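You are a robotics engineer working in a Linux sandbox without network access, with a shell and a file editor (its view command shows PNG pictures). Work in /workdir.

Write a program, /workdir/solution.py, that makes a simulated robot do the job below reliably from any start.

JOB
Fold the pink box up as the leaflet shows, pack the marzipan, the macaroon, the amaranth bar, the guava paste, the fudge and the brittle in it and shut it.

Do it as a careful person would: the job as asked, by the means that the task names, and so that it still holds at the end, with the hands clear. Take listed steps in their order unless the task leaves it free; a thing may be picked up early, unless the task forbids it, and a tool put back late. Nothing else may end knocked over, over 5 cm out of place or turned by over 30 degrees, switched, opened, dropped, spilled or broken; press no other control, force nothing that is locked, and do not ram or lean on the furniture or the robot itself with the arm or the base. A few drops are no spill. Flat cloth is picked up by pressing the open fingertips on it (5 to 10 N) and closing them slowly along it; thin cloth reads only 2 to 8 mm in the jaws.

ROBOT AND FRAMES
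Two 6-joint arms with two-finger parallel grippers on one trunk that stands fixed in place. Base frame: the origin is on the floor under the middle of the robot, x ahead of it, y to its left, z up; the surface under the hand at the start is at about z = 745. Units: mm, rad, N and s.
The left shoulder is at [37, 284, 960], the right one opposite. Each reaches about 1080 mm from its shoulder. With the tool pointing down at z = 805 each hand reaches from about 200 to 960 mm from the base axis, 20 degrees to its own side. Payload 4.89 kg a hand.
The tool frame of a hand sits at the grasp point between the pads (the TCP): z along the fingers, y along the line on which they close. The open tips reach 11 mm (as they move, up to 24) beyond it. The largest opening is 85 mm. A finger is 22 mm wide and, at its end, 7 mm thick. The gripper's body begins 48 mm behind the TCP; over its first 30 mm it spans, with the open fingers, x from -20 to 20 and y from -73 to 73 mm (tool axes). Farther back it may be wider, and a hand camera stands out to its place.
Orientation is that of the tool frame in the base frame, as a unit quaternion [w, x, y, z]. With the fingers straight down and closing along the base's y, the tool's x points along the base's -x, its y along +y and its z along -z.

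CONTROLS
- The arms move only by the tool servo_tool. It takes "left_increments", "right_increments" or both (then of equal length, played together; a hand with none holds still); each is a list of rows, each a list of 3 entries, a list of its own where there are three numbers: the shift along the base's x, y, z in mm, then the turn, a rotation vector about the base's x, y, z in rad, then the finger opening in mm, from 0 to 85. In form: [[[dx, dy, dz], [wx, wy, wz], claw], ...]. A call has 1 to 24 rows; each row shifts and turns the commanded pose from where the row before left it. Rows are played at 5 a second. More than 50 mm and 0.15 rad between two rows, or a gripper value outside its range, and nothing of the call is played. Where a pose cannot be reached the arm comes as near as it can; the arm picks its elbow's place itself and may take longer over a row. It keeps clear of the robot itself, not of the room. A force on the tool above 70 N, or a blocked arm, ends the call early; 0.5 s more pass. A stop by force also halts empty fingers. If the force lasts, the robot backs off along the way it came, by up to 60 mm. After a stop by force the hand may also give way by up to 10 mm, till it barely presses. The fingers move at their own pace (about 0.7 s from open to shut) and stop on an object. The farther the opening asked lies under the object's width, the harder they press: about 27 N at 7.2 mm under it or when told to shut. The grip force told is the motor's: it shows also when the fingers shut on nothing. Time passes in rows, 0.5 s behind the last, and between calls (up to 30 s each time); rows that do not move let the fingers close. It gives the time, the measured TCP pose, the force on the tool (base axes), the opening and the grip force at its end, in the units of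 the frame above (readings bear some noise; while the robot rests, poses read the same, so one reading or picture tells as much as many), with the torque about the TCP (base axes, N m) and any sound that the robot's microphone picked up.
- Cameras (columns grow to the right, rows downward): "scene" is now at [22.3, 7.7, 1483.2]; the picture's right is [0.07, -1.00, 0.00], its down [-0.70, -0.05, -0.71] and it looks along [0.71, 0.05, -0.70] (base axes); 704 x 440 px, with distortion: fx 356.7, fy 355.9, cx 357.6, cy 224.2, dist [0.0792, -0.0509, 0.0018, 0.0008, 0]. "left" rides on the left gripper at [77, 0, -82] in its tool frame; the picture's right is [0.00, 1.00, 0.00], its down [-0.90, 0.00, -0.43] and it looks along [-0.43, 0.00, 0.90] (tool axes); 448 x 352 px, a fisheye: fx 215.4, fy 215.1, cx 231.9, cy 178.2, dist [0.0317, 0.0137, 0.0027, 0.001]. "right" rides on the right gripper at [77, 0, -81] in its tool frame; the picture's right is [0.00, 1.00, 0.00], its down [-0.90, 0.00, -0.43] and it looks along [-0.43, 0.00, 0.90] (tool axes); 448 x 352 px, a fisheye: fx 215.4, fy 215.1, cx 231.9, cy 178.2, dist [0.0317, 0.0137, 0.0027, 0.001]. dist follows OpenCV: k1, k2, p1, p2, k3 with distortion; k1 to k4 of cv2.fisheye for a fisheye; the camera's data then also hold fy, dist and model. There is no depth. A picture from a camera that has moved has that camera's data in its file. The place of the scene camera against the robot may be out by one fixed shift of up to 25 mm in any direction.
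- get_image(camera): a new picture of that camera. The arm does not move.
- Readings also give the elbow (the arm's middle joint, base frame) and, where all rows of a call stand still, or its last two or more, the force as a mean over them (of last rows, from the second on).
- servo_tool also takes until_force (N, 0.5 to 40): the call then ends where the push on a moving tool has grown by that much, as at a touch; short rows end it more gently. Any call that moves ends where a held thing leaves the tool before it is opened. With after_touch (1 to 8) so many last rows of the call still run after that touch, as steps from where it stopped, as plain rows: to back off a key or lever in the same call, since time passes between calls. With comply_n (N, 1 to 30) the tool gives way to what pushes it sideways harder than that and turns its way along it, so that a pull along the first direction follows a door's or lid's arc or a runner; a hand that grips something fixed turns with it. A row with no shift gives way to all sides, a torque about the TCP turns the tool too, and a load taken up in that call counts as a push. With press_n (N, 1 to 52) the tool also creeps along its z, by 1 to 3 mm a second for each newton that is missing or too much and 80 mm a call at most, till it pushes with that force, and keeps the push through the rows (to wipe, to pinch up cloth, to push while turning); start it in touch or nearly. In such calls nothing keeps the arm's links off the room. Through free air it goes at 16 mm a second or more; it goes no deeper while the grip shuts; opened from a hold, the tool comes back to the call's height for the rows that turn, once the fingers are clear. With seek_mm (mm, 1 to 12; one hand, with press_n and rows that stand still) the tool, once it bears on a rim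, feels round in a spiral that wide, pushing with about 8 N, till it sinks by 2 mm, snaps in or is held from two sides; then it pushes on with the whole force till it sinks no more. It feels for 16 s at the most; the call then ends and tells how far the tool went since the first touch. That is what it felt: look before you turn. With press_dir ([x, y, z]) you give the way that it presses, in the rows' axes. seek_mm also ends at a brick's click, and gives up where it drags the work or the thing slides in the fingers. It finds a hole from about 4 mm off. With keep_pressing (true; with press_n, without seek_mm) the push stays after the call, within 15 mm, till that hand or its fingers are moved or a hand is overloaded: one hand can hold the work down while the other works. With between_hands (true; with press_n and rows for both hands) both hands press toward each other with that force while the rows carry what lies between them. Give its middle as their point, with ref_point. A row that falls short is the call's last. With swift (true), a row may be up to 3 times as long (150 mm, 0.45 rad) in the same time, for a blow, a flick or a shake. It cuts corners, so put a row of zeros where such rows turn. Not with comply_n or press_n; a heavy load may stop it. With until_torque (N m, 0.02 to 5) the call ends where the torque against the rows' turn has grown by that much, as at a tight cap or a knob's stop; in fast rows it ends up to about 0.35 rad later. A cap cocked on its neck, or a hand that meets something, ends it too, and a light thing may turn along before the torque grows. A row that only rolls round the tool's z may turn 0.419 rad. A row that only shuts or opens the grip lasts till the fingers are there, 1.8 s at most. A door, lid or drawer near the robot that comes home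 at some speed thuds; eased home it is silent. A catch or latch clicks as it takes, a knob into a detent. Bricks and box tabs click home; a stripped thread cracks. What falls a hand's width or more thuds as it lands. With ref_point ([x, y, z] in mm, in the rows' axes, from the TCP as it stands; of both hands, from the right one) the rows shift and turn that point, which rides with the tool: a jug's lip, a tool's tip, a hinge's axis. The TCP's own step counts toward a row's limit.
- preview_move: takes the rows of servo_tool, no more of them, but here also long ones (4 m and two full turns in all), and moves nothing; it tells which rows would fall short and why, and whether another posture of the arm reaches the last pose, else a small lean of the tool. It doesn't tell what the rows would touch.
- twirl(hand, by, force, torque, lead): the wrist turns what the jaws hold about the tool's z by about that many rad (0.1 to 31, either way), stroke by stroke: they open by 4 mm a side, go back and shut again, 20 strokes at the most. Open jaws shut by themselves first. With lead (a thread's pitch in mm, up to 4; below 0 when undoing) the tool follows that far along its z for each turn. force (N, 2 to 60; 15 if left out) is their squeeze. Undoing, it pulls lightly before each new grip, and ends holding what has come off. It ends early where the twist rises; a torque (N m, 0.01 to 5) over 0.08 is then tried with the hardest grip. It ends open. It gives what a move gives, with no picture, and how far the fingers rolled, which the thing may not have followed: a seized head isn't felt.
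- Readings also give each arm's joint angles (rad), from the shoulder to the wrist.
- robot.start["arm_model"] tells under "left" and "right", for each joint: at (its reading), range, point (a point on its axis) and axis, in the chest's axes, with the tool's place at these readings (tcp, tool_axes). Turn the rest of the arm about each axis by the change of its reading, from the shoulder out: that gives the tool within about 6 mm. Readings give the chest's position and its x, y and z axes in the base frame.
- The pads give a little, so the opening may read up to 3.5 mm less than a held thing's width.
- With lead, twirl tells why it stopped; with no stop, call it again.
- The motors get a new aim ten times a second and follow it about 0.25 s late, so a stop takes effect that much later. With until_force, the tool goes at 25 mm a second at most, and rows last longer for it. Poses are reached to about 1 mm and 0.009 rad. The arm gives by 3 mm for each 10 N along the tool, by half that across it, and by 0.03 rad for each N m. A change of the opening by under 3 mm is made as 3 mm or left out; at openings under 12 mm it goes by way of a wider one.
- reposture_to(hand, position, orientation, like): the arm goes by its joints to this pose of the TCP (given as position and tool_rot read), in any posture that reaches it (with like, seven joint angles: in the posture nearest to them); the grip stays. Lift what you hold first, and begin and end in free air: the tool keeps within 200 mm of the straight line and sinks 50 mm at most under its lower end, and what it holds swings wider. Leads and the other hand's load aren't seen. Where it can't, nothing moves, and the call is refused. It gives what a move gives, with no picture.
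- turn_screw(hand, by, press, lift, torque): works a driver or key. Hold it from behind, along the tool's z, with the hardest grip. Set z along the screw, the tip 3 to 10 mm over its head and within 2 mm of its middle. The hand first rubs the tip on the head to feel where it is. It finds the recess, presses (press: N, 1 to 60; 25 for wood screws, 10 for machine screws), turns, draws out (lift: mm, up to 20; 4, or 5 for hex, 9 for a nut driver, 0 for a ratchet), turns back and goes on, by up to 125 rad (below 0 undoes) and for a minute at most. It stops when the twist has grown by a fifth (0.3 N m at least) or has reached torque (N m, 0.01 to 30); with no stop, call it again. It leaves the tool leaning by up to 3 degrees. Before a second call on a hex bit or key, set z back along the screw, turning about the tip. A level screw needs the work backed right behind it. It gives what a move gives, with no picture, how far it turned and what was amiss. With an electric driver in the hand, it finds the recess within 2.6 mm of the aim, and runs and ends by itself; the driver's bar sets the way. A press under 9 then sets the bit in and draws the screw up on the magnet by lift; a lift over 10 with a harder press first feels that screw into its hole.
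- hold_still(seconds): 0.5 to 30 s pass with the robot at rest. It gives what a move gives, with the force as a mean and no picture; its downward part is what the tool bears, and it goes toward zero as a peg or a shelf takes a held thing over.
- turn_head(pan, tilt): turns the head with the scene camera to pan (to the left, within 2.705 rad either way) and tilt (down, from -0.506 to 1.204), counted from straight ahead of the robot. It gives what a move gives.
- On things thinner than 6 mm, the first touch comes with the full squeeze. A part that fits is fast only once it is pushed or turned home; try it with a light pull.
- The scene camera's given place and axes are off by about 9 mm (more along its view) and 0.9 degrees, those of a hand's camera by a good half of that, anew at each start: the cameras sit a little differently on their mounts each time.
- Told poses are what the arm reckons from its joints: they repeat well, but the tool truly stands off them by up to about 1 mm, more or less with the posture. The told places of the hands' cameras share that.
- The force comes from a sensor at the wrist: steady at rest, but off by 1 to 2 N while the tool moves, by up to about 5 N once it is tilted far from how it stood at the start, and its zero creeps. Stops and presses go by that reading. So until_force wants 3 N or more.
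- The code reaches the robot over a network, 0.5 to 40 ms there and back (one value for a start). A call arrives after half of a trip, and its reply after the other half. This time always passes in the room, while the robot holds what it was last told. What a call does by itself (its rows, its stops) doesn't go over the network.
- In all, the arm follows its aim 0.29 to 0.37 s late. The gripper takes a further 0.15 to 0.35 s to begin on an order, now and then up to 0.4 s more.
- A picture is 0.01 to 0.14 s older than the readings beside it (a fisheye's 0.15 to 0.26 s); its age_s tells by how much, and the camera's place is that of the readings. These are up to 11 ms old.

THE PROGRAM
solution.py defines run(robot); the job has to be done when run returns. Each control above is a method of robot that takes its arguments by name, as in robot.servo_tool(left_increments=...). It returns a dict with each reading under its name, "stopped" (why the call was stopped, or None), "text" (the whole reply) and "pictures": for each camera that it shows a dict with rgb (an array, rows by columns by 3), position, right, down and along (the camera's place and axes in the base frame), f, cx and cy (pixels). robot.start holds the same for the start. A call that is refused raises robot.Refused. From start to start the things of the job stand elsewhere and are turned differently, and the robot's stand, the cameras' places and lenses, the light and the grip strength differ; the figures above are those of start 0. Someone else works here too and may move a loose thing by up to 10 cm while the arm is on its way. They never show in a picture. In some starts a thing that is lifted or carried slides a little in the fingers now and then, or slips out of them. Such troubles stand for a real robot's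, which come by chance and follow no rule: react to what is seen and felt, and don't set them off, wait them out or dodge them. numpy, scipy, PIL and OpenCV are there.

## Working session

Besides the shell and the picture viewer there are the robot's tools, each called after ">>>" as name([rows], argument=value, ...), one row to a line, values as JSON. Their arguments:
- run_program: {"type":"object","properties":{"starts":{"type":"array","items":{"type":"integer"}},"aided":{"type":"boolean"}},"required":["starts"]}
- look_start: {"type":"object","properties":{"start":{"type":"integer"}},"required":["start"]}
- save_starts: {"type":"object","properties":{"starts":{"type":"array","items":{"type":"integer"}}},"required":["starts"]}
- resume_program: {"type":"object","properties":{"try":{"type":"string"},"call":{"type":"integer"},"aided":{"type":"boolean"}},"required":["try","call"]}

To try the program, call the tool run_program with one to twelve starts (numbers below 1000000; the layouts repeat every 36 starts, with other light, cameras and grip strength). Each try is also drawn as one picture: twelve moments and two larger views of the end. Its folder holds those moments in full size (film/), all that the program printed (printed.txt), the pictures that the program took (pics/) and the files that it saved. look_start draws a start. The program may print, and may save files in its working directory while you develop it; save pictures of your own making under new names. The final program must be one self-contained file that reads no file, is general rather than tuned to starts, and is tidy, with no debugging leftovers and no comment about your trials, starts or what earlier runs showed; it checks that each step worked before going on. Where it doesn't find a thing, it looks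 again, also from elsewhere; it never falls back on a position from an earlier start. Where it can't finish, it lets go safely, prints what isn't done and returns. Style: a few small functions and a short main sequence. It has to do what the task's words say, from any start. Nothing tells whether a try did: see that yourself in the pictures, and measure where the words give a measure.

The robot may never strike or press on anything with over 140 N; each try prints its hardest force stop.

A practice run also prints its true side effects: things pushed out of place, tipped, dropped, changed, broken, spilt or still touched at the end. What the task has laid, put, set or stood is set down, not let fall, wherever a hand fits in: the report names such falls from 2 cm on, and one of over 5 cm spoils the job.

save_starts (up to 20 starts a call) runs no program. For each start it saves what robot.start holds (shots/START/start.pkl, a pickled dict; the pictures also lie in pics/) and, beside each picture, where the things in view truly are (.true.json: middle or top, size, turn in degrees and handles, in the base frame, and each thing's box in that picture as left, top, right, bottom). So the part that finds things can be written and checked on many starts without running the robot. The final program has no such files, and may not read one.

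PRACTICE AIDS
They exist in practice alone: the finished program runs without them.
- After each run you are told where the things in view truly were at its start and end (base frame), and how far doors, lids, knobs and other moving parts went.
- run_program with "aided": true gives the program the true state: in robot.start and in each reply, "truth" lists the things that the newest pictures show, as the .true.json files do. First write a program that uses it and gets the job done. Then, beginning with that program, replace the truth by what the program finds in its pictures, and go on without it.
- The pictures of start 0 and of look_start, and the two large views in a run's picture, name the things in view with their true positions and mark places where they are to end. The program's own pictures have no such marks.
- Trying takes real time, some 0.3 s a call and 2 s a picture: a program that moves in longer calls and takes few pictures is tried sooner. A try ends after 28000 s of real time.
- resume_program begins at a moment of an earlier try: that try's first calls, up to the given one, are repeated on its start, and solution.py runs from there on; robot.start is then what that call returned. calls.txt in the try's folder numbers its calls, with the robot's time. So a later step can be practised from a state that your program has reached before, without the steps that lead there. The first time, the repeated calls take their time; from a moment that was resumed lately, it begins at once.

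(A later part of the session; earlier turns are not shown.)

>>> run_program(starts=[0,65,93,110,160,200], aided=true)

```text
start 0: the program ran to its end; ended at 231 s after 142 calls; force stops 0; side effects: none; picture: runs/023_start0/film.png
truly, at the start (base frame, mm): pink box middle [745.0, 204.0, 746.0], turned -7.0 degrees; marzipan middle [713.0, -93.0, 762.0], turned 10.0 degrees; pink box inside top [746.0, 206.0, 748.0], turned -7.0 degrees; macaroon middle [720.0, -164.0, 764.0], turned 3.0 degrees; amaranth bar middle [791.0, -85.0, 763.0], turned 12.0 degrees; guava paste middle [798.0, -157.0, 763.0], turned 10.0 degrees; fudge middle [868.0, -77.0, 763.0], turned 3.0 degrees; brittle middle [875.0, -149.0, 762.0], turned 12.0 degrees; pink box left side middle [630.0, 218.0, 746.0], turned to 0.0 degrees (shut 90.0, open 0.0); pink box left front ear middle [615.0, 96.0, 746.0], turned to -0.0 degrees (shut 90.0, open 0.0); pink box front wall middle [731.0, 83.0, 746.0], turned to -0.0 degrees (shut 90.0, open 0.0); pink box left back ear middle [644.0, 338.0, 746.0], turned to 0.0 degrees (shut 90.0, open 0.0); pink box wall top middle [728.0, 55.0, 746.0], turned to -0.0 degrees (shut 90.0, open 0.0); pink box inner wall middle [724.0, 27.0, 746.0], turned to 0.0 degrees (shut 90.0, open 0.0); pink box back wall middle [760.0, 325.0, 746.0], turned to -0.0 degrees (shut 90.0, open 0.0); pink box right side middle [861.0, 190.0, 746.0], turned to 0.0 degrees (shut 90.0, open 0.0)
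truly, at the end (base frame, mm): pink box middle [671.0, 223.0, 746.0], turned 20.0 degrees; marzipan middle [713.0, -93.0, 762.0], turned 10.0 degrees; pink box inside top [670.0, 224.0, 748.0], turned 20.0 degrees; macaroon middle [720.0, -164.0, 764.0], turned 3.0 degrees; amaranth bar middle [791.0, -85.0, 763.0], turned 12.0 degrees; guava paste middle [798.0, -157.0, 763.0], turned 10.0 degrees; fudge middle [868.0, -77.0, 763.0], turned 3.0 degrees; brittle middle [875.0, -149.0, 762.0], turned 12.0 degrees; pink box inner wall middle [719.0, 89.0, 790.0], turned to 53.9 degrees (shut 90.0, open 0.0); pink box wall top middle [720.0, 84.0, 763.0], turned to 36.7 degrees (shut 90.0, open 0.0); pink box front wall middle [712.0, 109.0, 754.0], turned to 16.3 degrees (shut 90.0, open 0.0); pink box left front ear middle [641.0, 105.0, 776.0], turned to 75.2 degrees (shut 90.0, open 0.0); pink box right front ear middle [768.0, 153.0, 776.0], turned to 79.1 degrees (shut 90.0, open 0.0); pink box left back ear middle [574.0, 290.0, 776.0], turned to 83.8 degrees (shut 90.0, open 0.0); pink box lid middle [590.0, 447.0, 747.0], turned to -0.1 degrees (shut 90.0, open 0.0); pink box right back ear middle [703.0, 336.0, 776.0], turned to 83.8 degrees (shut 90.0, open 0.0)
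truly, parts that move: pink box left side turns from 90 (shut) to 0 (open) degrees: 0 at the start, 0 to 138.3 on the way, 79.9 at the end; pink box left front ear turns from 90 (shut) to 0 (open) degrees: -0 at the start, -7.7 to 161.9 on the way, 75.2 at the end; pink box front wall turns from 90 (shut) to 0 (open) degrees: -0 at the start, -0 to 91.6 on the way, 16.3 at the end; pink box left back ear turns from 90 (shut) to 0 (open) degrees: 0 at the start, -7.6 to 159.5 on the way, 83.8 at the end; pink box wall top turns from 90 (shut) to 0 (open) degrees: -0 at the start, -0.1 to 86 on the way, 36.7 at the end; pink box inner wall turns from 90 (shut) to 0 (open) degrees: 0 at the start, 0 to 110.6 on the way, 53.9 at the end; pink box back wall turns from 90 (shut) to 0 (open) degrees: -0 at the start, -0.1 to 0.3 on the way, -0 at the end; pink box right side turns from 90 (shut) to 0 (open) degrees: 0 at the start, 0 to 137.5 on the way, 79.5 at the end

start 65: the program ran to its end; ended at 220 s after 133 calls; force stops 0; side effects: none; picture: runs/023_start65/film.png
truly, at the start (base frame, mm): pink box middle [861.0, 243.0, 746.0], turned 6.0 degrees; marzipan middle [754.0, -282.0, 762.0], turned 120.0 degrees; pink box inside top [861.0, 244.0, 748.0], turned 6.0 degrees; macaroon middle [819.0, -251.0, 764.0], turned 113.0 degrees; amaranth bar middle [721.0, -212.0, 763.0], turned 122.0 degrees; guava paste middle [785.0, -180.0, 763.0], turned 120.0 degrees; fudge middle [687.0, -141.0, 763.0], turned 113.0 degrees; brittle middle [752.0, -110.0, 762.0], turned 122.0 degrees; pink box left side middle [745.0, 231.0, 746.0], turned to 0.0 degrees (shut 90.0, open 0.0); pink box left back ear middle [733.0, 352.0, 746.0],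 turned to 0.0 degrees (shut 90.0, open 0.0); pink box left front ear middle [757.0, 109.0, 746.0], turned to -0.0 degrees (shut 90.0, open 0.0); sweets board middle [753.0, -196.0, 749.0], turned 26.0 degrees; pink box back wall middle [849.0, 364.0, 746.0], turned to -0.0 degrees (shut 90.0, open 0.0); pink box front wall middle [873.0, 122.0, 746.0], turned to -0.0 degrees (shut 90.0, open 0.0); pink box left lid wing middle [730.0, 473.0, 746.0], turned to 0.0 degrees (shut 90.0, open 0.0); pink box wall top middle [876.0, 93.0, 746.0], turned to -0.0 degrees (shut 90.0, open 0.0)
truly, at the end (base frame, mm): pink box middle [741.0, 167.0, 746.0], turned 25.0 degrees; marzipan middle [754.0, -282.0, 762.0], turned 120.0 degrees; pink box inside top [740.0, 168.0, 748.0], turned 25.0 degrees; macaroon middle [819.0, -251.0, 764.0], turned 113.0 degrees; amaranth bar middle [721.0, -212.0, 763.0], turned 122.0 degrees; guava paste middle [785.0, -180.0, 763.0], turned 120.0 degrees; fudge middle [687.0, -141.0, 763.0], turned 113.0 degrees; brittle middle [752.0, -110.0, 762.0], turned 122.0 degrees; pink box wall top middle [781.0, 82.0, 797.0], turned to 88.6 degrees (shut 90.0, open 0.0); pink box inner wall middle [779.0, 86.0, 772.0], turned to 90.6 degrees (shut 90.0, open 0.0); pink box front wall middle [782.0, 79.0, 772.0], turned to 89.4 degrees (shut 90.0, open 0.0); pink box right side middle [824.0, 206.0, 772.0], turned to 89.3 degrees (shut 90.0, open 0.0); pink box left side middle [658.0, 127.0, 772.0], turned to 89.4 degrees (shut 90.0, open 0.0); pink box lid middle [639.0, 382.0, 746.0], turned to -0.0 degrees (shut 90.0, open 0.0); pink box right lid wing middle [734.0, 431.0, 747.0], turned to 0.4 degrees (shut 90.0, open 0.0); pink box back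 wall middle [689.0, 277.0, 746.0], turned to 0.0 degrees (shut 90.0, open 0.0)
truly, parts that move: pink box left side turns from 90 (shut) to 0 (open) degrees: 0 at the start, 0 to 138.4 on the way, 89.4 at the end; pink box left back ear turns from 90 (shut) to 0 (open) degrees: 0 at the start, -7.9 to 159 on the way, 86.5 at the end; pink box left front ear turns from 90 (shut) to 0 (open) degrees: -0 at the start, -7.9 to 159.3 on the way, 89.6 at the end; pink box back wall turns from 90 (shut) to 0 (open) degrees: -0 at the start, -0.1 to 1.1 on the way, 0 at the end; pink box front wall turns from 90 (shut) to 0 (open) degrees: -0 at the start, -0 to 91.6 on the way, 89.4 at the end; pink box left lid wing turns from 90 (shut) to 0 (open) degrees: 0 at the start, 0 to 0.2 on the way, 0.2 at the end; pink box wall top turns from 90 (shut) to 0 (open) degrees: -0 at the start, -0.2 to 91.2 on the way, 88.6 at the end; pink box inner wall turns from 90 (shut) to 0 (open) degrees: 0 at the start, 0 to 108.7 on the way, 90.6 at the end

start 93: the program ran to its end; ended at 258 s after 162 calls; force stops 0; side effects: none; picture: runs/023_start93/film.png
truly, at the start (base frame, mm): pink box middle [859.0, 337.0, 746.0], turned 1.0 degrees; marzipan middle [757.0, -142.0, 762.0], turned 101.0 degrees; pink box inside top [859.0, 339.0, 748.0], turned 1.0 degrees; macaroon middle [828.0, -133.0, 764.0], turned 94.0 degrees; amaranth bar middle [747.0, -65.0, 763.0], turned 103.0 degrees; guava paste middle [818.0, -56.0, 763.0], turned 101.0 degrees; fudge middle [737.0, 13.0, 763.0], turned 94.0 degrees; brittle middle [809.0, 22.0, 762.0], turned 103.0 degrees; pink box left side middle [742.0, 334.0, 746.0], turned to 0.0 degrees (shut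 90.0, open 0.0); pink box left front ear middle [745.0, 212.0, 746.0], turned to -0.0 degrees (shut 90.0, open 0.0); pink box left back ear middle [740.0, 455.0, 746.0], turned to 0.0 degrees (shut 90.0, open 0.0); sweets board middle [783.0, -60.0, 749.0], turned 7.0 degrees; pink box front wall middle [862.0, 215.0, 746.0], turned to -0.0 degrees (shut 90.0, open 0.0); pink box back wall middle [856.0, 459.0, 746.0], turned to -0.0 degrees (shut 90.0, open 0.0); pink box wall top middle [863.0, 187.0, 746.0], turned to -0.0 degrees (shut 90.0, open 0.0); pink box inner wall middle [863.0, 159.0, 746.0], turned to 0.0 degrees (shut 90.0, open 0.0)
truly, at the end (base frame, mm): pink box middle [741.0, 228.0, 747.0], turned 25.0 degrees; marzipan middle [757.0, -142.0, 762.0], turned 101.0 degrees; pink box inside top [740.0, 230.0, 748.0], turned 25.0 degrees; macaroon middle [828.0, -133.0, 764.0], turned 94.0 degrees; amaranth bar middle [747.0, -65.0, 763.0], turned 103.0 degrees; guava paste middle [818.0, -56.0, 763.0], turned 101.0 degrees; fudge middle [737.0, 13.0, 763.0], turned 94.0 degrees; brittle middle [809.0, 22.0, 762.0], turned 103.0 degrees; pink box wall top middle [781.0, 143.0, 797.0], turned to 79.0 degrees (shut 90.0, open 0.0); pink box inner wall middle [779.0, 147.0, 773.0], turned to 100.0 degrees (shut 90.0, open 0.0); pink box front wall middle [782.0, 140.0, 772.0], turned to 89.5 degrees (shut 90.0, open 0.0); pink box left side middle [658.0, 189.0, 772.0], turned to 88.7 degrees (shut 90.0, open 0.0); pink box right front ear middle [898.0, 167.0, 747.0], turned to 0.9 degrees (shut 90.0, open 0.0); pink box lid middle [640.0, 444.0, 746.0], turned to 0.0 degrees (shut 90.0, open 0.0); pink box right lid wing middle [735.0, 492.0,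 747.0], turned to 0.5 degrees (shut 90.0, open 0.0); pink box lid flap middle [592.0, 545.0, 747.0], turned to 0.1 degrees (shut 90.0, open 0.0)
truly, parts that move: pink box left side turns from 90 (shut) to 0 (open) degrees: 0 at the start, 0 to 138.4 on the way, 88.7 at the end; pink box left front ear turns from 90 (shut) to 0 (open) degrees: -0 at the start, -8 to 157.9 on the way, 89.6 at the end; pink box left back ear turns from 90 (shut) to 0 (open) degrees: 0 at the start, -8 to 160.7 on the way, 87.2 at the end; pink box front wall turns from 90 (shut) to 0 (open) degrees: -0 at the start, -0.1 to 91.3 on the way, 89.5 at the end; pink box back wall turns from 90 (shut) to 0 (open) degrees: -0 at the start, -0.7 to 0.6 on the way, 0 at the end; pink box wall top turns from 90 (shut) to 0 (open) degrees: -0 at the start, -0.4 to 98.9 on the way, 79 at the end; pink box inner wall turns from 90 (shut) to 0 (open) degrees: 0 at the start, 0 to 109.1 on the way, 100 at the end; pink box lid turns from 90 (shut) to 0 (open) degrees: 0 at the start, 0 to 0.6 on the way, 0 at the end

start 110: the program ran to its end; ended at 96 s after 63 calls; force stops 1, the hardest at 81 N; side effects: sweets box is still touched; picture: runs/023_start110/film.png
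truly, at the start (base frame, mm): pink box middle [844.0, 224.0, 746.0], turned 16.0 degrees; marzipan middle [870.0, -107.0, 762.0], turned -111.0 degrees; pink box inside top [844.0, 225.0, 748.0], turned 16.0 degrees; macaroon middle [805.0, -76.0, 764.0], turned -118.0 degrees; amaranth bar middle [837.0, -177.0, 763.0], turned -109.0 degrees; guava paste middle [771.0, -147.0, 763.0], turned -111.0 degrees; fudge middle [803.0, -248.0, 763.0], turned -118.0 degrees; brittle middle [738.0, -217.0, 762.0], turned -109.0 degrees; pink box left back ear middle [699.0, 308.0, 746.0], turned to 0.0 degrees (shut 90.0, open 0.0); pink box left side middle [732.0, 191.0, 746.0], turned to 0.0 degrees (shut 90.0, open 0.0); pink box left lid wing middle [675.0, 426.0, 746.0], turned to 0.0 degrees (shut 90.0, open 0.0); pink box back wall middle [810.0, 341.0, 746.0], turned to -0.0 degrees (shut 90.0, open 0.0); pink box left front ear middle [766.0, 74.0, 746.0], turned to -0.0 degrees (shut 90.0, open 0.0); sweets board middle [804.0, -162.0, 749.0], turned 155.0 degrees; pink box lid middle [778.0, 452.0, 746.0], turned to -0.0 degrees (shut 90.0, open 0.0); pink box front wall middle [878.0, 107.0, 746.0], turned to -0.0 degrees (shut 90.0, open 0.0)
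truly, at the end (base frame, mm): pink box middle [824.0, 216.0, 746.0], turned -4.0 degrees; marzipan middle [870.0, -107.0, 762.0], turned -111.0 degrees; pink box inside top [824.0, 218.0, 748.0], turned -4.0 degrees; macaroon middle [805.0, -76.0, 764.0], turned -118.0 degrees; amaranth bar middle [837.0, -177.0, 763.0], turned -109.0 degrees; guava paste middle [771.0, -147.0, 763.0], turned -111.0 degrees; brittle middle [738.0, -217.0, 762.0], turned -109.0 degrees; pink box left side middle [708.0, 225.0, 747.0], turned to 0.0 degrees (shut 90.0, open 0.0); pink box front wall middle [815.0, 95.0, 747.0], turned to 0.0 degrees (shut 90.0, open 0.0); pink box wall top middle [812.0, 66.0, 747.0], turned to -0.1 degrees (shut 90.0, open 0.0); pink box left back ear middle [717.0, 346.0, 746.0], turned to 0.0 degrees (shut 90.0, open 0.0); pink box inner wall middle [810.0, 39.0, 747.0], turned to 0.1 degrees (shut 90.0, open 0.0); pink box left front ear middle [698.0, 103.0, 747.0], turned to 0.0 degrees (shut 90.0, open 0.0); pink box right side middle [940.0, 207.0, 746.0], turned to 0.1 degrees (shut 90.0, open 0.0); pink box right front ear middle [931.0, 85.0, 747.0], turned to 0.0 degrees (shut 90.0, open 0.0); pink box back wall middle [833.0, 338.0, 746.0], turned to 0.0 degrees (shut 90.0, open 0.0)
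truly, parts that move: pink box left back ear turns from 90 (shut) to 0 (open) degrees: 0 at the start, 0 to 0 on the way, 0 at the end; pink box left side turns from 90 (shut) to 0 (open) degrees: 0 at the start, 0 to 0 on the way, 0 at the end; pink box left lid wing turns from 90 (shut) to 0 (open) degrees: 0 at the start, 0 to 0.2 on the way, 0.2 at the end; pink box back wall turns from 90 (shut) to 0 (open) degrees: -0 at the start, -0 to -0 on the way, 0 at the end; pink box left front ear turns from 90 (shut) to 0 (open) degrees: -0 at the start, -0 to -0 on the way, 0 at the end; pink box lid turns from 90 (shut) to 0 (open) degrees: -0 at the start, -0 to -0 on the way, 0 at the end; pink box front wall turns from 90 (shut) to 0 (open) degrees: -0 at the start, -0 to -0 on the way, 0 at the end; pink box wall top turns from 90 (shut) to 0 (open) degrees: -0 at the start, -0.1 to -0 on the way, -0.1 at the end
FAILED an arm was stopped: stopped in row 18 (left hand): the force on the tool passed

start 160: the program ran to its end; ended at 224 s after 135 calls; force stops 0; side effects: none; picture: runs/023_start160/film.png
truly, at the start (base frame, mm): pink box middle [792.0, 310.0, 746.0], turned -30.0 degrees; marzipan middle [724.0, -7.0, 762.0], turned 12.0 degrees; pink box inside top [793.0, 311.0, 748.0], turned -30.0 degrees; macaroon middle [734.0, -78.0, 764.0], turned 5.0 degrees; amaranth bar middle [801.0, 5.0, 763.0], turned 14.0 degrees; guava paste middle [811.0, -67.0, 763.0], turned 12.0 degrees; fudge middle [878.0, 16.0, 763.0], turned 5.0 degrees; brittle middle [889.0, -55.0, 762.0], turned 14.0 degrees; pink box left side middle [691.0, 368.0, 746.0], turned to 0.0 degrees (shut 90.0, open 0.0); pink box left front ear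 middle [629.0, 263.0, 746.0], turned to -0.0 degrees (shut 90.0, open 0.0); pink box left back ear middle [752.0, 473.0, 746.0], turned to 0.0 degrees (shut 90.0, open 0.0); pink box front wall middle [730.0, 205.0, 746.0], turned to -0.0 degrees (shut 90.0, open 0.0); pink box back wall middle [853.0, 415.0, 746.0], turned to -0.0 degrees (shut 90.0, open 0.0); pink box wall top middle [716.0, 180.0, 746.0], turned to -0.0 degrees (shut 90.0, open 0.0); pink box inner wall middle [702.0, 156.0, 746.0], turned to 0.0 degrees (shut 90.0, open 0.0); pink box right side middle [893.0, 251.0, 746.0], turned to 0.0 degrees (shut 90.0, open 0.0)
truly, at the end (base frame, mm): pink box middle [686.0, 213.0, 746.0], turned 20.0 degrees; marzipan middle [724.0, -7.0, 762.0], turned 12.0 degrees; pink box inside top [686.0, 214.0, 748.0], turned 20.0 degrees; macaroon middle [734.0, -78.0, 764.0], turned 5.0 degrees; amaranth bar middle [801.0, 5.0, 763.0], turned 14.0 degrees; guava paste middle [811.0, -67.0, 763.0], turned 12.0 degrees; fudge middle [878.0, 16.0, 763.0], turned 5.0 degrees; brittle middle [889.0, -55.0, 762.0], turned 14.0 degrees; pink box wall top middle [718.0, 125.0, 796.0], turned to 93.1 degrees (shut 90.0, open 0.0); pink box front wall middle [719.0, 122.0, 772.0], turned to 89.5 degrees (shut 90.0, open 0.0); pink box inner wall middle [717.0, 128.0, 772.0], turned to 86.1 degrees (shut 90.0, open 0.0); pink box right side middle [772.0, 244.0, 772.0], turned to 89.7 degrees (shut 90.0, open 0.0); pink box left side middle [600.0, 181.0, 772.0], turned to 89.7 degrees (shut 90.0, open 0.0); pink box lid middle [605.0, 437.0, 746.0], turned to 0.0 degrees (shut 90.0, open 0.0); pink box lid flap middle [567.0, 542.0, 747.0], turned to 0.2 degrees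 (shut 90.0, open 0.0); pink box left lid wing middle [504.0, 403.0, 747.0], turned to 0.4 degrees (shut 90.0, open 0.0)
truly, parts that move: pink box left side turns from 90 (shut) to 0 (open) degrees: 0 at the start, 0 to 140.2 on the way, 89.7 at the end; pink box left front ear turns from 90 (shut) to 0 (open) degrees: -0 at the start, -11.8 to 156.1 on the way, 89.6 at the end; pink box left back ear turns from 90 (shut) to 0 (open) degrees: 0 at the start, -11.8 to 161 on the way, 86.7 at the end; pink box front wall turns from 90 (shut) to 0 (open) degrees: -0 at the start, -0 to 91.5 on the way, 89.5 at the end; pink box back wall turns from 90 (shut) to 0 (open) degrees: -0 at the start, -0.2 to 1.1 on the way, 0.9 at the end; pink box wall top turns from 90 (shut) to 0 (open) degrees: -0 at the start, -0.2 to 94.7 on the way, 93.1 at the end; pink box inner wall turns from 90 (shut) to 0 (open) degrees: 0 at the start, 0 to 108.7 on the way, 86.1 at the end; pink box right side turns from 90 (shut) to 0 (open) degrees: 0 at the start, 0 to 137 on the way, 89.7 at the end

start 200: the program ran to its end; ended at 233 s after 141 calls; force stops 0; side effects: none; picture: runs/023_start200/film.png
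truly, at the start (base frame, mm): pink box middle [846.0, 344.0, 746.0], turned -17.0 degrees; marzipan middle [651.0, -12.0, 762.0], turned 22.0 degrees; pink box inside top [846.0, 345.0, 748.0], turned -17.0 degrees; macaroon middle [673.0, -80.0, 764.0], turned 15.0 degrees; amaranth bar middle [725.0, 13.0, 763.0], turned 24.0 degrees; guava paste middle [747.0, -55.0, 763.0], turned 22.0 degrees; fudge middle [799.0, 38.0, 763.0], turned 15.0 degrees; brittle middle [821.0, -30.0, 762.0], turned 24.0 degrees; sweets board middle [736.0, -21.0, 749.0], turned -72.0 degrees; pink box left front ear middle [699.0, 261.0, 746.0], turned to -0.0 degrees (shut 90.0, open 0.0); pink box left side middle [734.0, 378.0, 746.0], turned to 0.0 degrees (shut 90.0, open 0.0); teal t-shirt middle [976.0, -262.0, 781.0], its own corners (two of the hem, then the upper outer ends) [[981.0, -341.0, 750.0], [972.0, -269.0, 750.0], [1074.0, -213.0, 750.0], [899.0, -317.0, 750.0]], the middle of its top edge [999.0, -178.0, 754.0], 21% lying open; pink box inner wall middle [794.0, 173.0, 746.0], turned to 0.0 degrees (shut 90.0, open 0.0); washing tray middle [985.0, -265.0, 775.0], turned 0.0 degrees; pink box wall top middle [802.0, 200.0, 746.0], turned to -0.0 degrees (shut 90.0, open 0.0)
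truly, at the end (base frame, mm): pink box middle [691.0, 354.0, 746.0], turned -13.0 degrees; marzipan middle [651.0, -12.0, 762.0], turned 22.0 degrees; pink box inside top [692.0, 356.0, 748.0], turned -13.0 degrees; macaroon middle [673.0, -80.0, 764.0], turned 15.0 degrees; amaranth bar middle [725.0, 13.0, 763.0], turned 24.0 degrees; guava paste middle [747.0, -55.0, 763.0], turned 22.0 degrees; fudge middle [799.0, 38.0, 763.0], turned 15.0 degrees; brittle middle [821.0, -30.0, 762.0], turned 24.0 degrees; pink box right front ear middle [737.0, 241.0, 777.0], turned to 76.5 degrees (shut 90.0, open 0.0); pink box inner wall middle [652.0, 180.0, 747.0], turned to 0.1 degrees (shut 90.0, open 0.0); pink box wall top middle [658.0, 207.0, 747.0], turned to -0.1 degrees (shut 90.0, open 0.0); pink box front wall middle [665.0, 235.0, 747.0], turned to 0.3 degrees (shut 90.0, open 0.0); pink box left back ear middle [612.0, 496.0, 765.0], turned to 0.7 degrees (shut 90.0, open 0.0); pink box left lid wing middle [640.0, 613.0, 747.0], turned to 0.5 degrees (shut 90.0, open 0.0); pink box right side middle [786.0, 333.0, 771.0], turned to 76.5 degrees (shut 90.0, open 0.0); pink box left front ear middle [559.0, 258.0, 765.0], turned to 0.9 degrees (shut 90.0, open 0.0)
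truly, parts that move: pink box left front ear turns from 90 (shut) to 0 (open) degrees: -0 at the start, -0 to 1.3 on the way, 0.9 at the end; pink box left side turns from 90 (shut) to 0 (open) degrees: 0 at the start, 0 to 116 on the way, 46.7 at the end; pink box inner wall turns from 90 (shut) to 0 (open) degrees: 0 at the start, 0 to 0.2 on the way, 0.1 at the end; pink box wall top turns from 90 (shut) to 0 (open) degrees: -0 at the start, -0.1 to -0 on the way, -0.1 at the end; pink box front wall turns from 90 (shut) to 0 (open) degrees: -0 at the start, -0 to 0.6 on the way, 0.3 at the end; pink box right front ear turns from 90 (shut) to 0 (open) degrees: -0 at the start, -1.5 to 159.1 on the way, 76.5 at the end; pink box right side turns from 90 (shut) to 0 (open) degrees: 0 at the start, 0 to 135.1 on the way, 76.5 at the end; pink box lid turns from 90 (shut) to 0 (open) degrees: 0 at the start, 0 to 0 on the way, 0 at the end
```

>>> resume_program(try="022_start5", call=191, aided=true)

```text
start 5: the program ran to its end; ended at 482 s after 112 calls; force stops 0; side effects: none; picture: runs/024_start5/film.png
truly, at the start (base frame, mm): pink box middle [730.0, 310.0, 746.0], turned -28.0 degrees; marzipan middle [840.0, 6.0, 762.0], turned 10.0 degrees; pink box inside top [731.0, 311.0, 748.0], turned -28.0 degrees; macaroon middle [847.0, -65.0, 764.0], turned 3.0 degrees; amaranth bar middle [917.0, 14.0, 763.0], turned 12.0 degrees; guava paste middle [925.0, -57.0, 763.0], turned 10.0 degrees; fudge middle [995.0, 23.0, 763.0], turned 3.0 degrees; brittle middle [1003.0, -49.0, 762.0], turned 12.0 degrees; pink box left back ear middle [685.0, 472.0, 746.0], turned to 0.0 degrees (shut 90.0, open 0.0); pink box left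 side middle [627.0, 365.0, 746.0], turned to -0.0 degrees (shut 90.0, open 0.0); pink box back wall middle [788.0, 417.0, 746.0], turned to -0.0 degrees (shut 90.0, open 0.0); pink box left lid wing middle [750.0, 573.0, 746.0], turned to 0.0 degrees (shut 90.0, open 0.0); pink box left front ear middle [569.0, 257.0, 746.0], turned to -0.0 degrees (shut 90.0, open 0.0); pink box lid middle [843.0, 519.0, 746.0], turned to 0.0 degrees (shut 90.0, open 0.0); pink box front wall middle [672.0, 202.0, 746.0], turned to -0.0 degrees (shut 90.0, open 0.0); pink box right back ear middle [890.0, 361.0, 746.0], turned to 0.0 degrees (shut 90.0, open 0.0)
truly, at the end (base frame, mm): pink box inside top [694.0, 213.0, 748.0], turned 19.0 degrees; guava paste middle [925.0, -58.0, 763.0], turned 11.0 degrees; pink box wall top middle [724.0, 123.0, 796.0], turned to 91.2 degrees (shut 90.0, open 0.0); pink box front wall middle [725.0, 120.0, 772.0], turned to 89.4 degrees (shut 90.0, open 0.0); pink box inner wall middle [723.0, 127.0, 772.0], turned to 88.0 degrees (shut 90.0, open 0.0); pink box lid flap middle [722.0, 130.0, 769.0], turned to 88.2 degrees (shut 90.0, open 0.0); pink box lid middle [693.0, 216.0, 793.0], turned to 92.0 degrees (shut 90.0, open 0.0); pink box left lid wing middle [612.0, 187.0, 774.0], turned to 93.2 degrees (shut 90.0, open 0.0); pink box left side middle [607.0, 183.0, 772.0], turned to 89.4 degrees (shut 90.0, open 0.0); pink box right side middle [781.0, 241.0, 772.0], turned to 89.4 degrees (shut 90.0, open 0.0); pink box back wall middle [663.0, 303.0, 772.0], turned to 90.0 degrees (shut 90.0, open 0.0); pink box left back ear middle [604.0, 280.0, 772.0], turned to 89.6 degrees (shut 90.0, open 0.0); sweets board middle [921.0,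 -21.0, 749.0], turned -84.0 degrees; box leaflet middle [1102.0, 322.0, 878.0], turned -87.0 degrees; teal t-shirt middle [976.0, -262.0, 781.0], its own corners (two of the hem, then the upper outer ends) [[981.0, -341.0, 750.0], [972.0, -269.0, 750.0], [1074.0, -213.0, 750.0], [899.0, -317.0, 750.0]], the middle of its top edge [999.0, -178.0, 754.0], 21% lying open; washing tray middle [985.0, -265.0, 775.0], turned 0.0 degrees
truly, parts that move: pink box left back ear turns from 90 (shut) to 0 (open) degrees: 0 at the start, -5.5 to 161.3 on the way, 89.6 at the end; pink box left side turns from 90 (shut) to 0 (open) degrees: -0 at the start, -0 to 137.2 on the way, 89.4 at the end; pink box back wall turns from 90 (shut) to 0 (open) degrees: -0 at the start, -0.1 to 90 on the way, 90 at the end; pink box left lid wing turns from 90 (shut) to 0 (open) degrees: 0 at the start, -0.1 to 167.2 on the way, 93.2 at the end; pink box left front ear turns from 90 (shut) to 0 (open) degrees: -0 at the start, -5.5 to 160 on the way, 89.6 at the end; pink box lid turns from 90 (shut) to 0 (open) degrees: 0 at the start, -0.7 to 92.1 on the way, 92 at the end; pink box front wall turns from 90 (shut) to 0 (open) degrees: -0 at the start, -0 to 91.1 on the way, 89.4 at the end; pink box right back ear turns from 90 (shut) to 0 (open) degrees: 0 at the start, -2.9 to 163.9 on the way, 86.7 at the end
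```

```bash
cd /workdir; ls runs | tail -8
```

```text
022_start5
023_start0
023_start110
023_start160
023_start200
023_start65
023_start93
024_start5
```

```bash
cd /workdir && grep -E "squeezed|shut|tucked|out|pressed|eased|later|heard|grip|STOPPED" runs/024_start5/log.txt | cut -c1-175; for s in 0 65 93 110 160 200; do echo == $s; grep -E "cmd" runs/023_start$s/log.txt | tr -s ' ' | cut -c1-80| head -4; done
```

```text
[320.8] squeezed |l [0 83 207] F[0 0 1] g21 box 695 210 y19 fw=89 iw=88 lfe=90 ls=90 lid=8 lf=142 rlw=95 rs=89 wt=91 
[329.8] LOOK squeezed |l [-1 343 245] F[-2 -2 4] g79 |r [11 -19 6] F[-1 2 31] g0 box 695 210 y19 fw=89 iw=88 lfe=90 ls=90 lf=80 rbe=87 rs=89 wt=91 
   grip marzipan 40.6 4.9
   grip macaroon 42.9 20.9
   grip amaranth bar 33.9 17.1
   grip guava paste 25.0 19.8
   STOPPED stopped in row 3 (right hand): the held thing left the tool; the commanded pose is now the
   grip fudge 29.1 17.5
   grip brittle 32.0 17.2
[449.3] shut 164 |l [0 -48 97] F[0 0 2] g0 |r [-20 -104 26] F[0 0 -1] g0 box 694 212 y19 fw=89 iw=88 llw=93 ls=89 lid=73 lf=80 rlw=95 rs=89 wt=91 
[452.7] tucked |l [0 -47 98] F[0 0 3] g0 |r [-21 -82 70] F[-1 0 -1] g0 box 694 212 y19 fw=89 iw=88 llw=93 ls=89 lid=73 lf=107 rlw=95 wt=91 
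[454.5] shut 170 |l [-1 -51 83] F[0 0 3] g0 |r [-20 -86 64] F[-1 0 -1] g0 box 694 212 y19 fw=89 iw=88 llw=93 ls=89 lid=79 lf=102 rlw=95 rs=89 wt=91 
[455.5] out |l [-1 -51 83] F[0 0 2] g0 |r [-20 -125 70] F[-1 1 -1] g0 box 694 212 y19 fw=89 iw=88 llw=93 ls=89 lid=79 lf=95 rlw=95 rs=89 wt=91 
[456.9] shut 175 |l [0 -54 70] F[0 0 2] g0 |r [-20 -125 70] F[-1 1 0] g0 box 694 212 y19 fw=89 iw=88 llw=93 ls=89 lid=84 lf=94 rlw=95 rs=89 wt=91 
[458.3] shut 180 |l [0 -54 57] F[-1 -1 2] g0 |r [-20 -125 70] F[-1 2 0] g0 box 694 212 y19 fw=89 iw=88 llw=93 ls=89 lid=89 lf=91 rlw=95 rs=89 wt=91 
[459.4] pressed |l [-1 -54 50] F[-1 0 2] g0 |r [-20 -125 70] F[-1 2 0] g0 box 694 212 y19 fw=89 iw=88 lfe=90 llw=93 ls=89 lid=92 lf=89 rlw=95 rs=89 wt=91 
   STOPPED stopped in row 1 (left hand): the force on the tool changed by as much as was asked; the c
[460.7] pressed more |l [0 -54 49] F[-1 0 4] g0 |r [-20 -125 70] F[-1 1 0] g0 box 694 212 y19 fw=89 iw=88 lfe=90 llw=93 ls=89 lid=92 lf=88 rlw=95 rs=89 wt=91 
[466.4] eased |l [0 -54 75] F[-1 -1 1] g0 |r [-20 -125 70] F[-1 1 0] g0 box 694 212 y19 fw=89 iw=88 lfe=90 llw=93 ls=89 lid=92 lf=88 rlw=95 rs=89 wt=91 
[470.7] LOOK shut |l [-1 -56 166] F[-1 -1 1] g0 |r [-31 -143 131] F[0 1 0] g85 bw=90 fw=89 iw=88 lbe=90 llw=93 ls=89 lid=92 rs=89 wt=91 
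[481.4] LOOK later |l [-1 -56 166] F[0 0 1] g0 |r [-31 -143 131] F[0 0 0] g85 bw=90 fw=89 iw=88 lbe=90 llw=93 ls=89 lid=92 lf=88 rs=89 wt=91 
== 0
 cmd [-64. 8. -8.] moved [-28. 3. -1.] ratio 0.4
 cmd [-68. 9. -13.] moved [-28. 0. -3.] ratio 0.35
 cmd [-15. 9. -8.] moved [-3. 5. -3.] ratio 0.36
 cmd [-10. -0. -2.] moved [-5. -1. -1.] ratio 0.53
== 65
 cmd [-128. 0. -21.] moved [-53. -4. -6.] ratio 0.39
 cmd [-142. 0. -28.] moved [-59. -10. -10.] ratio 0.4
 cmd [-30. -64. -10.] moved [-14. -33. -4.] ratio 0.49
== 93
 cmd [-126. 0. -16.] moved [-58. -2. -2.] ratio 0.41
 cmd [-129. 0. -27.] moved [-43. -12. -5.] ratio 0.29
 cmd [-48. -9. -17.] moved [-10. -8. -4.] ratio 0.23
 cmd [-28. 6. -10.] moved [-4. 0. -2.] ratio 0.17
== 110
 cmd [-58. 5. -31.] moved [ -3. -2. -10.] ratio 0.25
 cmd [-104. 13. -40.] moved [-3. -8. -4.] ratio 0.07
 cmd [-99. 29. -32.] moved [-3. -2. -2.] ratio 0.04
 cmd [-93. 32. -28.] moved [-3. 1. -1.] ratio 0.03
== 160
 cmd [-114. 0. 15.] moved [-65. 8. 6.] ratio 0.55
 cmd [-83. 0. 15.] moved [-47. 5. 7.] ratio 0.54
 cmd [ -3. -34. 3.] moved [ -2. -25. 2.] ratio 0.71
== 200
 cmd [-164. 0. 2.] moved [-101. -1. -3.] ratio 0.61
 cmd [-95. 0. 8.] moved [-60. 1. 1.] ratio 0.6
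 cmd [-5. -4. 6.] moved [-2. -2. 3.] ratio 0.49
```

```bash
cd /workdir && for s in 0 65 93 160; do echo == $s; sed -n '/LOOK front raised/,/LOOK front locked/p' runs/023_start$s/log.txt | grep -v "STOPPED" | sed -E 's/ (lbe|rbe|ls|rs|lfe|rfe)=[-0-9]+//g; s/box [0-9]+ [0-9]+ y[-0-9]+//; s/LOOK ([a-z ]*)\|.*g85/\1/' | cut -c1-130 | grep -v "wall up"; done
```

```text
== 0
[158.0] LOOK front raised |l [-92 34 15] F[-1 -1 19] g3 |r [6 -178 127] F[0 0 -1] g60  fw=40 
[162.5] rolled |r [-23 -77 64] F[3 -7 12] g0  fw=92 iw=20 wt=52 
[169.1] pushed |r [-23 -58 24] F[0 1 3] g0  fw=88 iw=61 wt=80 
[174.0] front rolled   fw=51 iw=32 wt=42 
[180.8] fold 148 |r [-44 -84 20] F[2 0 1] g31  fw=88 iw=61 wt=86 
[183.9] gap 10.5 |r [-44 -92 24] F[-3 3 -1] g14  fw=89 iw=98 wt=74 
[192.3] pressed |l [56 -87 50] F[-2 5 25] g0 |r [-44 -93 23] F[2 -1 0] g14  fw=89 iw=99 wt=73 
[194.5] clamped |l [57 -86 49] F[-4 6 29] g0 |r [-43 -93 24] F[2 -1 0] g14  fw=89 iw=100 wt=72 
[196.0] slid |l [57 -86 49] F[-2 7 29] g0 |r [-43 -93 24] F[1 -5 14] g13  fw=89 iw=100 wt=72 
[198.1] opened |l [55 -89 23] F[1 1 0] g0 |r [-44 -93 23] F[0 -1 -2] g16  z747 t1 fw=89 iw=99 wt=73 
[200.5] pressed |l [55 -89 9] F[-8 1 36] g0 |r [-44 -93 21] F[3 -2 -6] g17  fw=89 iw=99 wt=73 
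[202.8] clamped |l [56 -89 9] F[-9 1 43] g0 |r [-44 -95 22] F[2 -4 -4] g12  fw=90 iw=110 wt=70 
[204.3] slid |l [56 -89 9] F[-8 1 42] g0 |r [-44 -95 22] F[-1 -9 11] g12  fw=90 iw=110 wt=70 
[206.4] opened |l [56 -89 9] F[-8 1 42] g0 |r [-44 -94 22] F[0 -4 -3] g15  fw=90 iw=108 wt=70 
[208.1] pressed |l [56 -89 8] F[-12 0 52] g0 |r [-44 -93 23] F[1 -3 -3] g15  fw=90 iw=108 wt=70 
[210.2] clamped |l [56 -89 8] F[-11 0 52] g0 |r [-44 -95 23] F[1 -3 0] g12  fw=90 iw=111 wt=69 
[211.7] slid |l [56 -89 8] F[-10 1 51] g0 |r [-44 -95 23] F[-1 -9 13] g12  fw=90 iw=110 wt=70 
[213.8] opened |l [57 -89 8] F[-11 1 52] g0 |r [-44 -93 23] F[0 -3 -2] g15  fw=90 iw=109 wt=70 
[221.3] front locked   fw=52 iw=64 wt=46 
== 65
[158.1] LOOK front raised |l [-92 34 15] F[-2 0 18] g3 |r [6 -178 126] F[0 0 -1] g60  fw=39 
[162.7] rolled |r [-22 -76 63] F[-1 -10 13] g0  fw=92 iw=20 wt=52 
[169.4] pushed |r [-23 -57 24] F[1 1 4] g0  fw=88 iw=59 wt=83 
[175.2] front rolled   fw=51 iw=31 wt=44 
[182.1] fold 148 |r [-42 -82 19] F[1 -2 2] g30  fw=90 iw=58 wt=90 
   ASTRAY right [ 0.4  2.1 -3.5]
[186.2] gap 10.5 |r [-42 -91 21] F[-1 2 -1] g15  z750 t2 fw=89 iw=98 wt=74 
[194.6] pressed |l [57 -87 51] F[-4 5 25] g0 |r [-42 -92 21] F[1 -2 0] g14  z748 t1 fw=89 iw=101 wt=72 
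[196.3] clamped |l [58 -86 51] F[-1 6 29] g0 |r [-42 -94 23] F[0 -2 -5] g10  z749 t2 fw=90 iw=109 wt=70 
[197.8] slid |l [57 -86 49] F[-5 8 28] g0 |r [-42 -94 20] F[-3 -3 0] g9  z748 t1 fw=90 iw=108 wt=72 
   NOTE ['heard: click, click']
[201.4] opened |l [56 -90 24] F[0 0 1] g0 |r [-42 -94 26] F[0 0 -1] g14  fw=89 iw=88 wt=91 
[203.1] pressed |l [56 -90 9] F[-11 -2 34] g0 |r [-43 -94 27] F[0 0 0] g14  fw=89 iw=88 wt=91 
   ASTRAY left [  0.4   0.  -64.3]
[210.7] front locked   fw=89 iw=88 wt=91 
== 93
[180.5] LOOK front raised |l [-91 34 15] F[-2 -1 16] g3 |r [7 -178 127] F[0 0 0] g60  fw=39 
[185.1] rolled |r [-23 -75 61] F[0 -3 6] g0  fw=91 iw=10 wt=64 
[191.5] pushed |r [-24 -57 26] F[0 1 6] g0  fw=90 iw=35 wt=99 
[197.2] front rolled   fw=51 iw=16 wt=54 
[204.0] fold 148 |r [-41 -83 21] F[0 -3 3] g29  fw=90 iw=46 wt=99 
[207.1] gap 10.5 |r [-43 -90 22] F[-2 4 0] g19  z747 t1 fw=89 iw=77 wt=87 
[215.5] pressed |l [56 -86 48] F[-6 5 24] g0 |r [-42 -92 22] F[0 -2 1] g17  fw=89 iw=84 wt=82 
[217.2] clamped |l [57 -85 47] F[-6 7 29] g0 |r [-42 -92 22] F[0 -2 1] g17  fw=89 iw=85 wt=82 
[218.6] slid |l [57 -86 47] F[-5 7 30] g0 |r [-42 -92 22] F[-1 -5 10] g17  fw=89 iw=85 wt=82 
[220.7] opened |l [57 -86 47] F[-5 7 30] g0 |r [-42 -92 22] F[2 -1 1] g17  fw=89 iw=85 wt=82 
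[222.4] pressed |l [56 -83 38] F[-2 4 3] g0 |r [-43 -93 23] F[-2 -5 1] g17  fw=89 iw=85 wt=82 
[225.4] clamped |l [55 -88 12] F[-3 4 2] g0 |r [-42 -94 23] F[0 -5 1] g10  fw=90 iw=109 wt=71 
[226.8] slid |l [55 -88 12] F[-2 4 1] g0 |r [-42 -94 23] F[-2 -8 13] g10  fw=90 iw=109 wt=71 
[230.0] opened |l [55 -90 11] F[-3 -1 0] g0 |r [-42 -92 23] F[-1 0 0] g14  fw=90 iw=102 wt=77 
[231.6] pressed |l [55 -90 9] F[-18 -6 50] g0 |r [-43 -93 25] F[0 1 0] g14  fw=90 iw=102 wt=77 
[233.7] clamped |l [55 -90 9] F[-18 -7 53] g0 |r [-43 -93 25] F[1 5 1] g12  fw=90 iw=103 wt=78 
[235.3] slid |l [56 -90 9] F[-16 -7 51] g0 |r [-43 -93 25] F[-2 1 12] g12  fw=90 iw=102 wt=78 
[238.3] opened |l [56 -89 8] F[-16 -7 52] g0 |r [-42 -92 24] F[-1 0 1] g14  fw=90 iw=101 wt=78 
   ASTRAY left [ -0.2   0.5 -72.9]
[246.8] front locked   fw=90 iw=100 wt=79 
== 160
[161.9] LOOK front raised |l [-92 34 16] F[-2 0 17] g3 |r [7 -178 127] F[0 1 1] g60  fw=39 
[166.5] rolled |r [-22 -76 63] F[1 -10 13] g0  fw=92 iw=19 wt=53 
[172.9] pushed |r [-23 -57 24] F[0 2 4] g0  fw=88 iw=51 wt=90 
[178.7] front rolled   fw=51 iw=26 wt=48 
[186.8] fold 148 |r [-42 -84 18] F[0 0 -2] g28  fw=88 iw=57 wt=94 
[190.4] gap 10.5 |r [-42 -93 22] F[-1 2 -1] g13  z750 t2 fw=90 iw=104 wt=70 
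[198.7] pressed |l [56 -88 52] F[-4 4 25] g0 |r [-42 -93 23] F[0 -1 0] g13  z748 t1 fw=90 iw=105 wt=70 
[200.8] clamped |l [57 -87 51] F[-4 6 30] g0 |r [-42 -94 22] F[1 -2 -2] g9  z749 t1 fw=90 iw=109 wt=72 
[202.2] slid |l [57 -87 50] F[-4 6 27] g0 |r [-42 -93 21] F[-1 -4 4] g9  z748 t1 fw=90 iw=108 wt=72 
   NOTE ['heard: click, click']
[204.7] opened |l [57 -87 47] F[-2 5 29] g0 |r [-43 -92 23] F[-1 -1 -1] g14  z750 t2 fw=89 iw=88 wt=91 
[206.4] pressed |l [58 -87 45] F[-4 7 40] g0 |r [-42 -93 24] F[0 -3 -1] g14  z751 t3 fw=90 iw=85 wt=94 
   ASTRAY left [  0.1  -0.5 -30.6]
[214.6] front locked   fw=90 iw=84 wt=95 
```

```bash
cd /workdir && grep -B3 -A3 "grip guava" runs/024_start5/log.txt | cut -c1-150; echo; sed -n '/LOOK held/,/LOOK front raised/p' runs/023_start200/log.txt | cut -c1-150 | head -24; echo; sed -n '/LOOK swapped/,/LOOK front ears/p' runs/023_start93/log.txt | cut -c1-150; grep -E "cmd|dragged" runs/023_start200/log.txt | cut -c1-120
```

```text
[382.5] down amaranth bar |r [37 3 13] F[0 1 1] g34 box 694 210 y19 bw=35 fw=89 iw=88 lbe=86 ls=89 lf=80 rbe=87 rs=89 wt=91 
[387.3] LOOK packed amaranth bar |l [0 342 245] F[-2 -2 4] g79 |r [-6 -22 131] F[0 0 0] g85 box 694 210 y19 fw=89 iw=88 lbe=86 lfe=90 ls=89 lf=80 rs=8
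   at amaranth bar [38.  3. 12.] 19.0 0
   grip guava paste 25.0 19.8
   STOPPED stopped in row 3 (right hand): the held thing left the tool; the commanded pose is now the
[400.3] down guava paste |r [-35 4 12] F[0 1 2] g28 box 694 210 y19 bw=35 fw=89 iw=88 lbe=85 ls=89 lf=80 rbe=87 rs=89 wt=91 
[405.1] LOOK packed guava paste |l [0 342 244] F[-2 -3 4] g79 |r [-5 -22 131] F[0 0 0] g85 box 694 210 y19 fw=89 iw=88 lbe=85 lfe=90 ls=89 lf=80 rs=89

[44.1] LOOK held |l [-51 41 130] F[0 0 1] g85 |r [0 -47 9] F[-5 -7 35] g0 box 684 342 y-16 
   ASTRAY left [-91.2  27.6 -34.6]
[49.7] over |l [-123 11 1] F[1 1 1] g30 box 684 342 y-16 
[58.5] LOOK side |l [-61 36 131] F[0 0 0] g85 |r [-3 -47 9] F[7 -1 35] g0 box 693 341 y-18 ls=52 
[63.7] edge [137.   12.1   0.7] |l [107 12 3] F[12 3 0] g62 box 691 342 y-18 ls=52 
[65.6] peeled |l [89 11 39] F[10 3 3] g62 box 690 342 y-18 ls=52 rs=46 
   ASTRAY left [-4.7  1.5 -0. ]
[73.3] over |l [47 10 30] F[2 0 7] g31 box 690 342 y-18 ls=52 rs=135 
[81.6] LOOK side |l [54 40 130] F[0 0 0] g85 |r [-2 -47 9] F[1 -2 35] g0 box 690 342 y-18 ls=52 rs=78 
   STOPPED stopped in row 21 (left hand): the held thing left the tool; the commanded pose is now the
[87.3] ear over |l [83 68 19] F[1 2 1] g18 box 690 342 y-18 rbe=159 rs=89 
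[94.1] ear over |l [-84 67 19] F[-4 2 5] g17 box 687 339 y-14 ls=116 rs=78 
[97.7] LOOK back ears |l [6 72 140] F[-1 0 0] g85 |r [-3 -46 9] F[2 -7 35] g0 box 688 340 y-14 ls=62 rbe=86 rs=78 
   ASTRAY right [  0.1  -0.2 -11.5]
[108.5] hold |l [-1 35 7] F[-7 -4 30] g0 box 688 340 y-14 ls=62 rbe=86 rs=78 
[108.5] LOOK swapped |l [-1 35 7] F[-7 -4 30] g0 |r [-1 -111 131] F[0 0 0] g85 box 688 340 y-14 ls=62 rbe=86 rs=78 
   STOPPED stopped in row 22 (right hand): the held thing left the tool; the commanded pose is now th
[115.5] ear over |r [84 -67 17] F[0 0 0] g17 box 687 341 y-15 ls=62 rbe=86 rfe=159 rs=87 
[123.5] ear over |r [-83 -67 18] F[0 0 -2] g17 box 692 341 y-13 ls=87 rbe=86 rs=78 
[127.0] LOOK front ears |l [-1 36 7] F[2 2 29] g0 |r [-4 -112 130] F[0 0 -1] g85 box 692 341 y-13 ls=62 rbe=86 rfe=88 rs=78 
   ASTRAY left [-1.2 -0.1 -3.9]
[133.6] side grip |l [-91 35 15] F[-1 0 0] g0 box 692 341 y-13 ls=47 rfe=88 
[139.7] box lifted |l [-91 35 49] F[0 0 0] g0 |r [8 -188 57] F[0 -1 -1] g60 box 692 341 y-13 ls=47 rfe=88 
[145.1] box down |l [-89 36 6] F[2 0 14] g0 |r [8 -165 23] F[1 -1 0] g60 box 694 351 y-13 ls=41 rfe=88 

[140.7] LOOK swapped |l [0 35 6] F[-10 -6 31] g0 |r [-1 -111 130] F[0 0 -1] g85 box 740 317 y-14 lbe=88 ls=80 
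[146.7] ear over |r [83 -67 18] F[0 1 0] g18 box 740 317 y-14 lbe=88 ls=80 
[153.4] ear over |r [-83 -67 18] F[0 0 0] g18 box 743 318 y-13 lbe=88 lfe=158 ls=88 
[156.9] LOOK front ears |l [0 34 7] F[-2 -1 29] g0 |r [-4 -112 130] F[0 0 0] g85 box 743 318 y-13 lbe=88 lfe=84 ls=80 
[10.2] dragged |l [735 538 3] F[4 -1 8] g0 |r [643 190 5] F[4 0 7] g0 box 746 343 y-20 
   cmd [-164.    0.    2.] moved [-101.   -1.   -3.] ratio 0.61
[17.3] dragged |l [711 535 3] F[3 -1 8] g0 |r [633 184 3] F[3 0 7] g0 box 686 344 y-19 
   cmd [-95.   0.   8.] moved [-60.   1.   1.] ratio 0.6
[24.1] dragged |l [728 535 3] F[3 -1 7] g0 |r [645 186 3] F[-4 2 8] g0 box 684 342 y-16 
   cmd [-5. -4.  6.] moved [-2. -2.  3.] ratio 0.49
```

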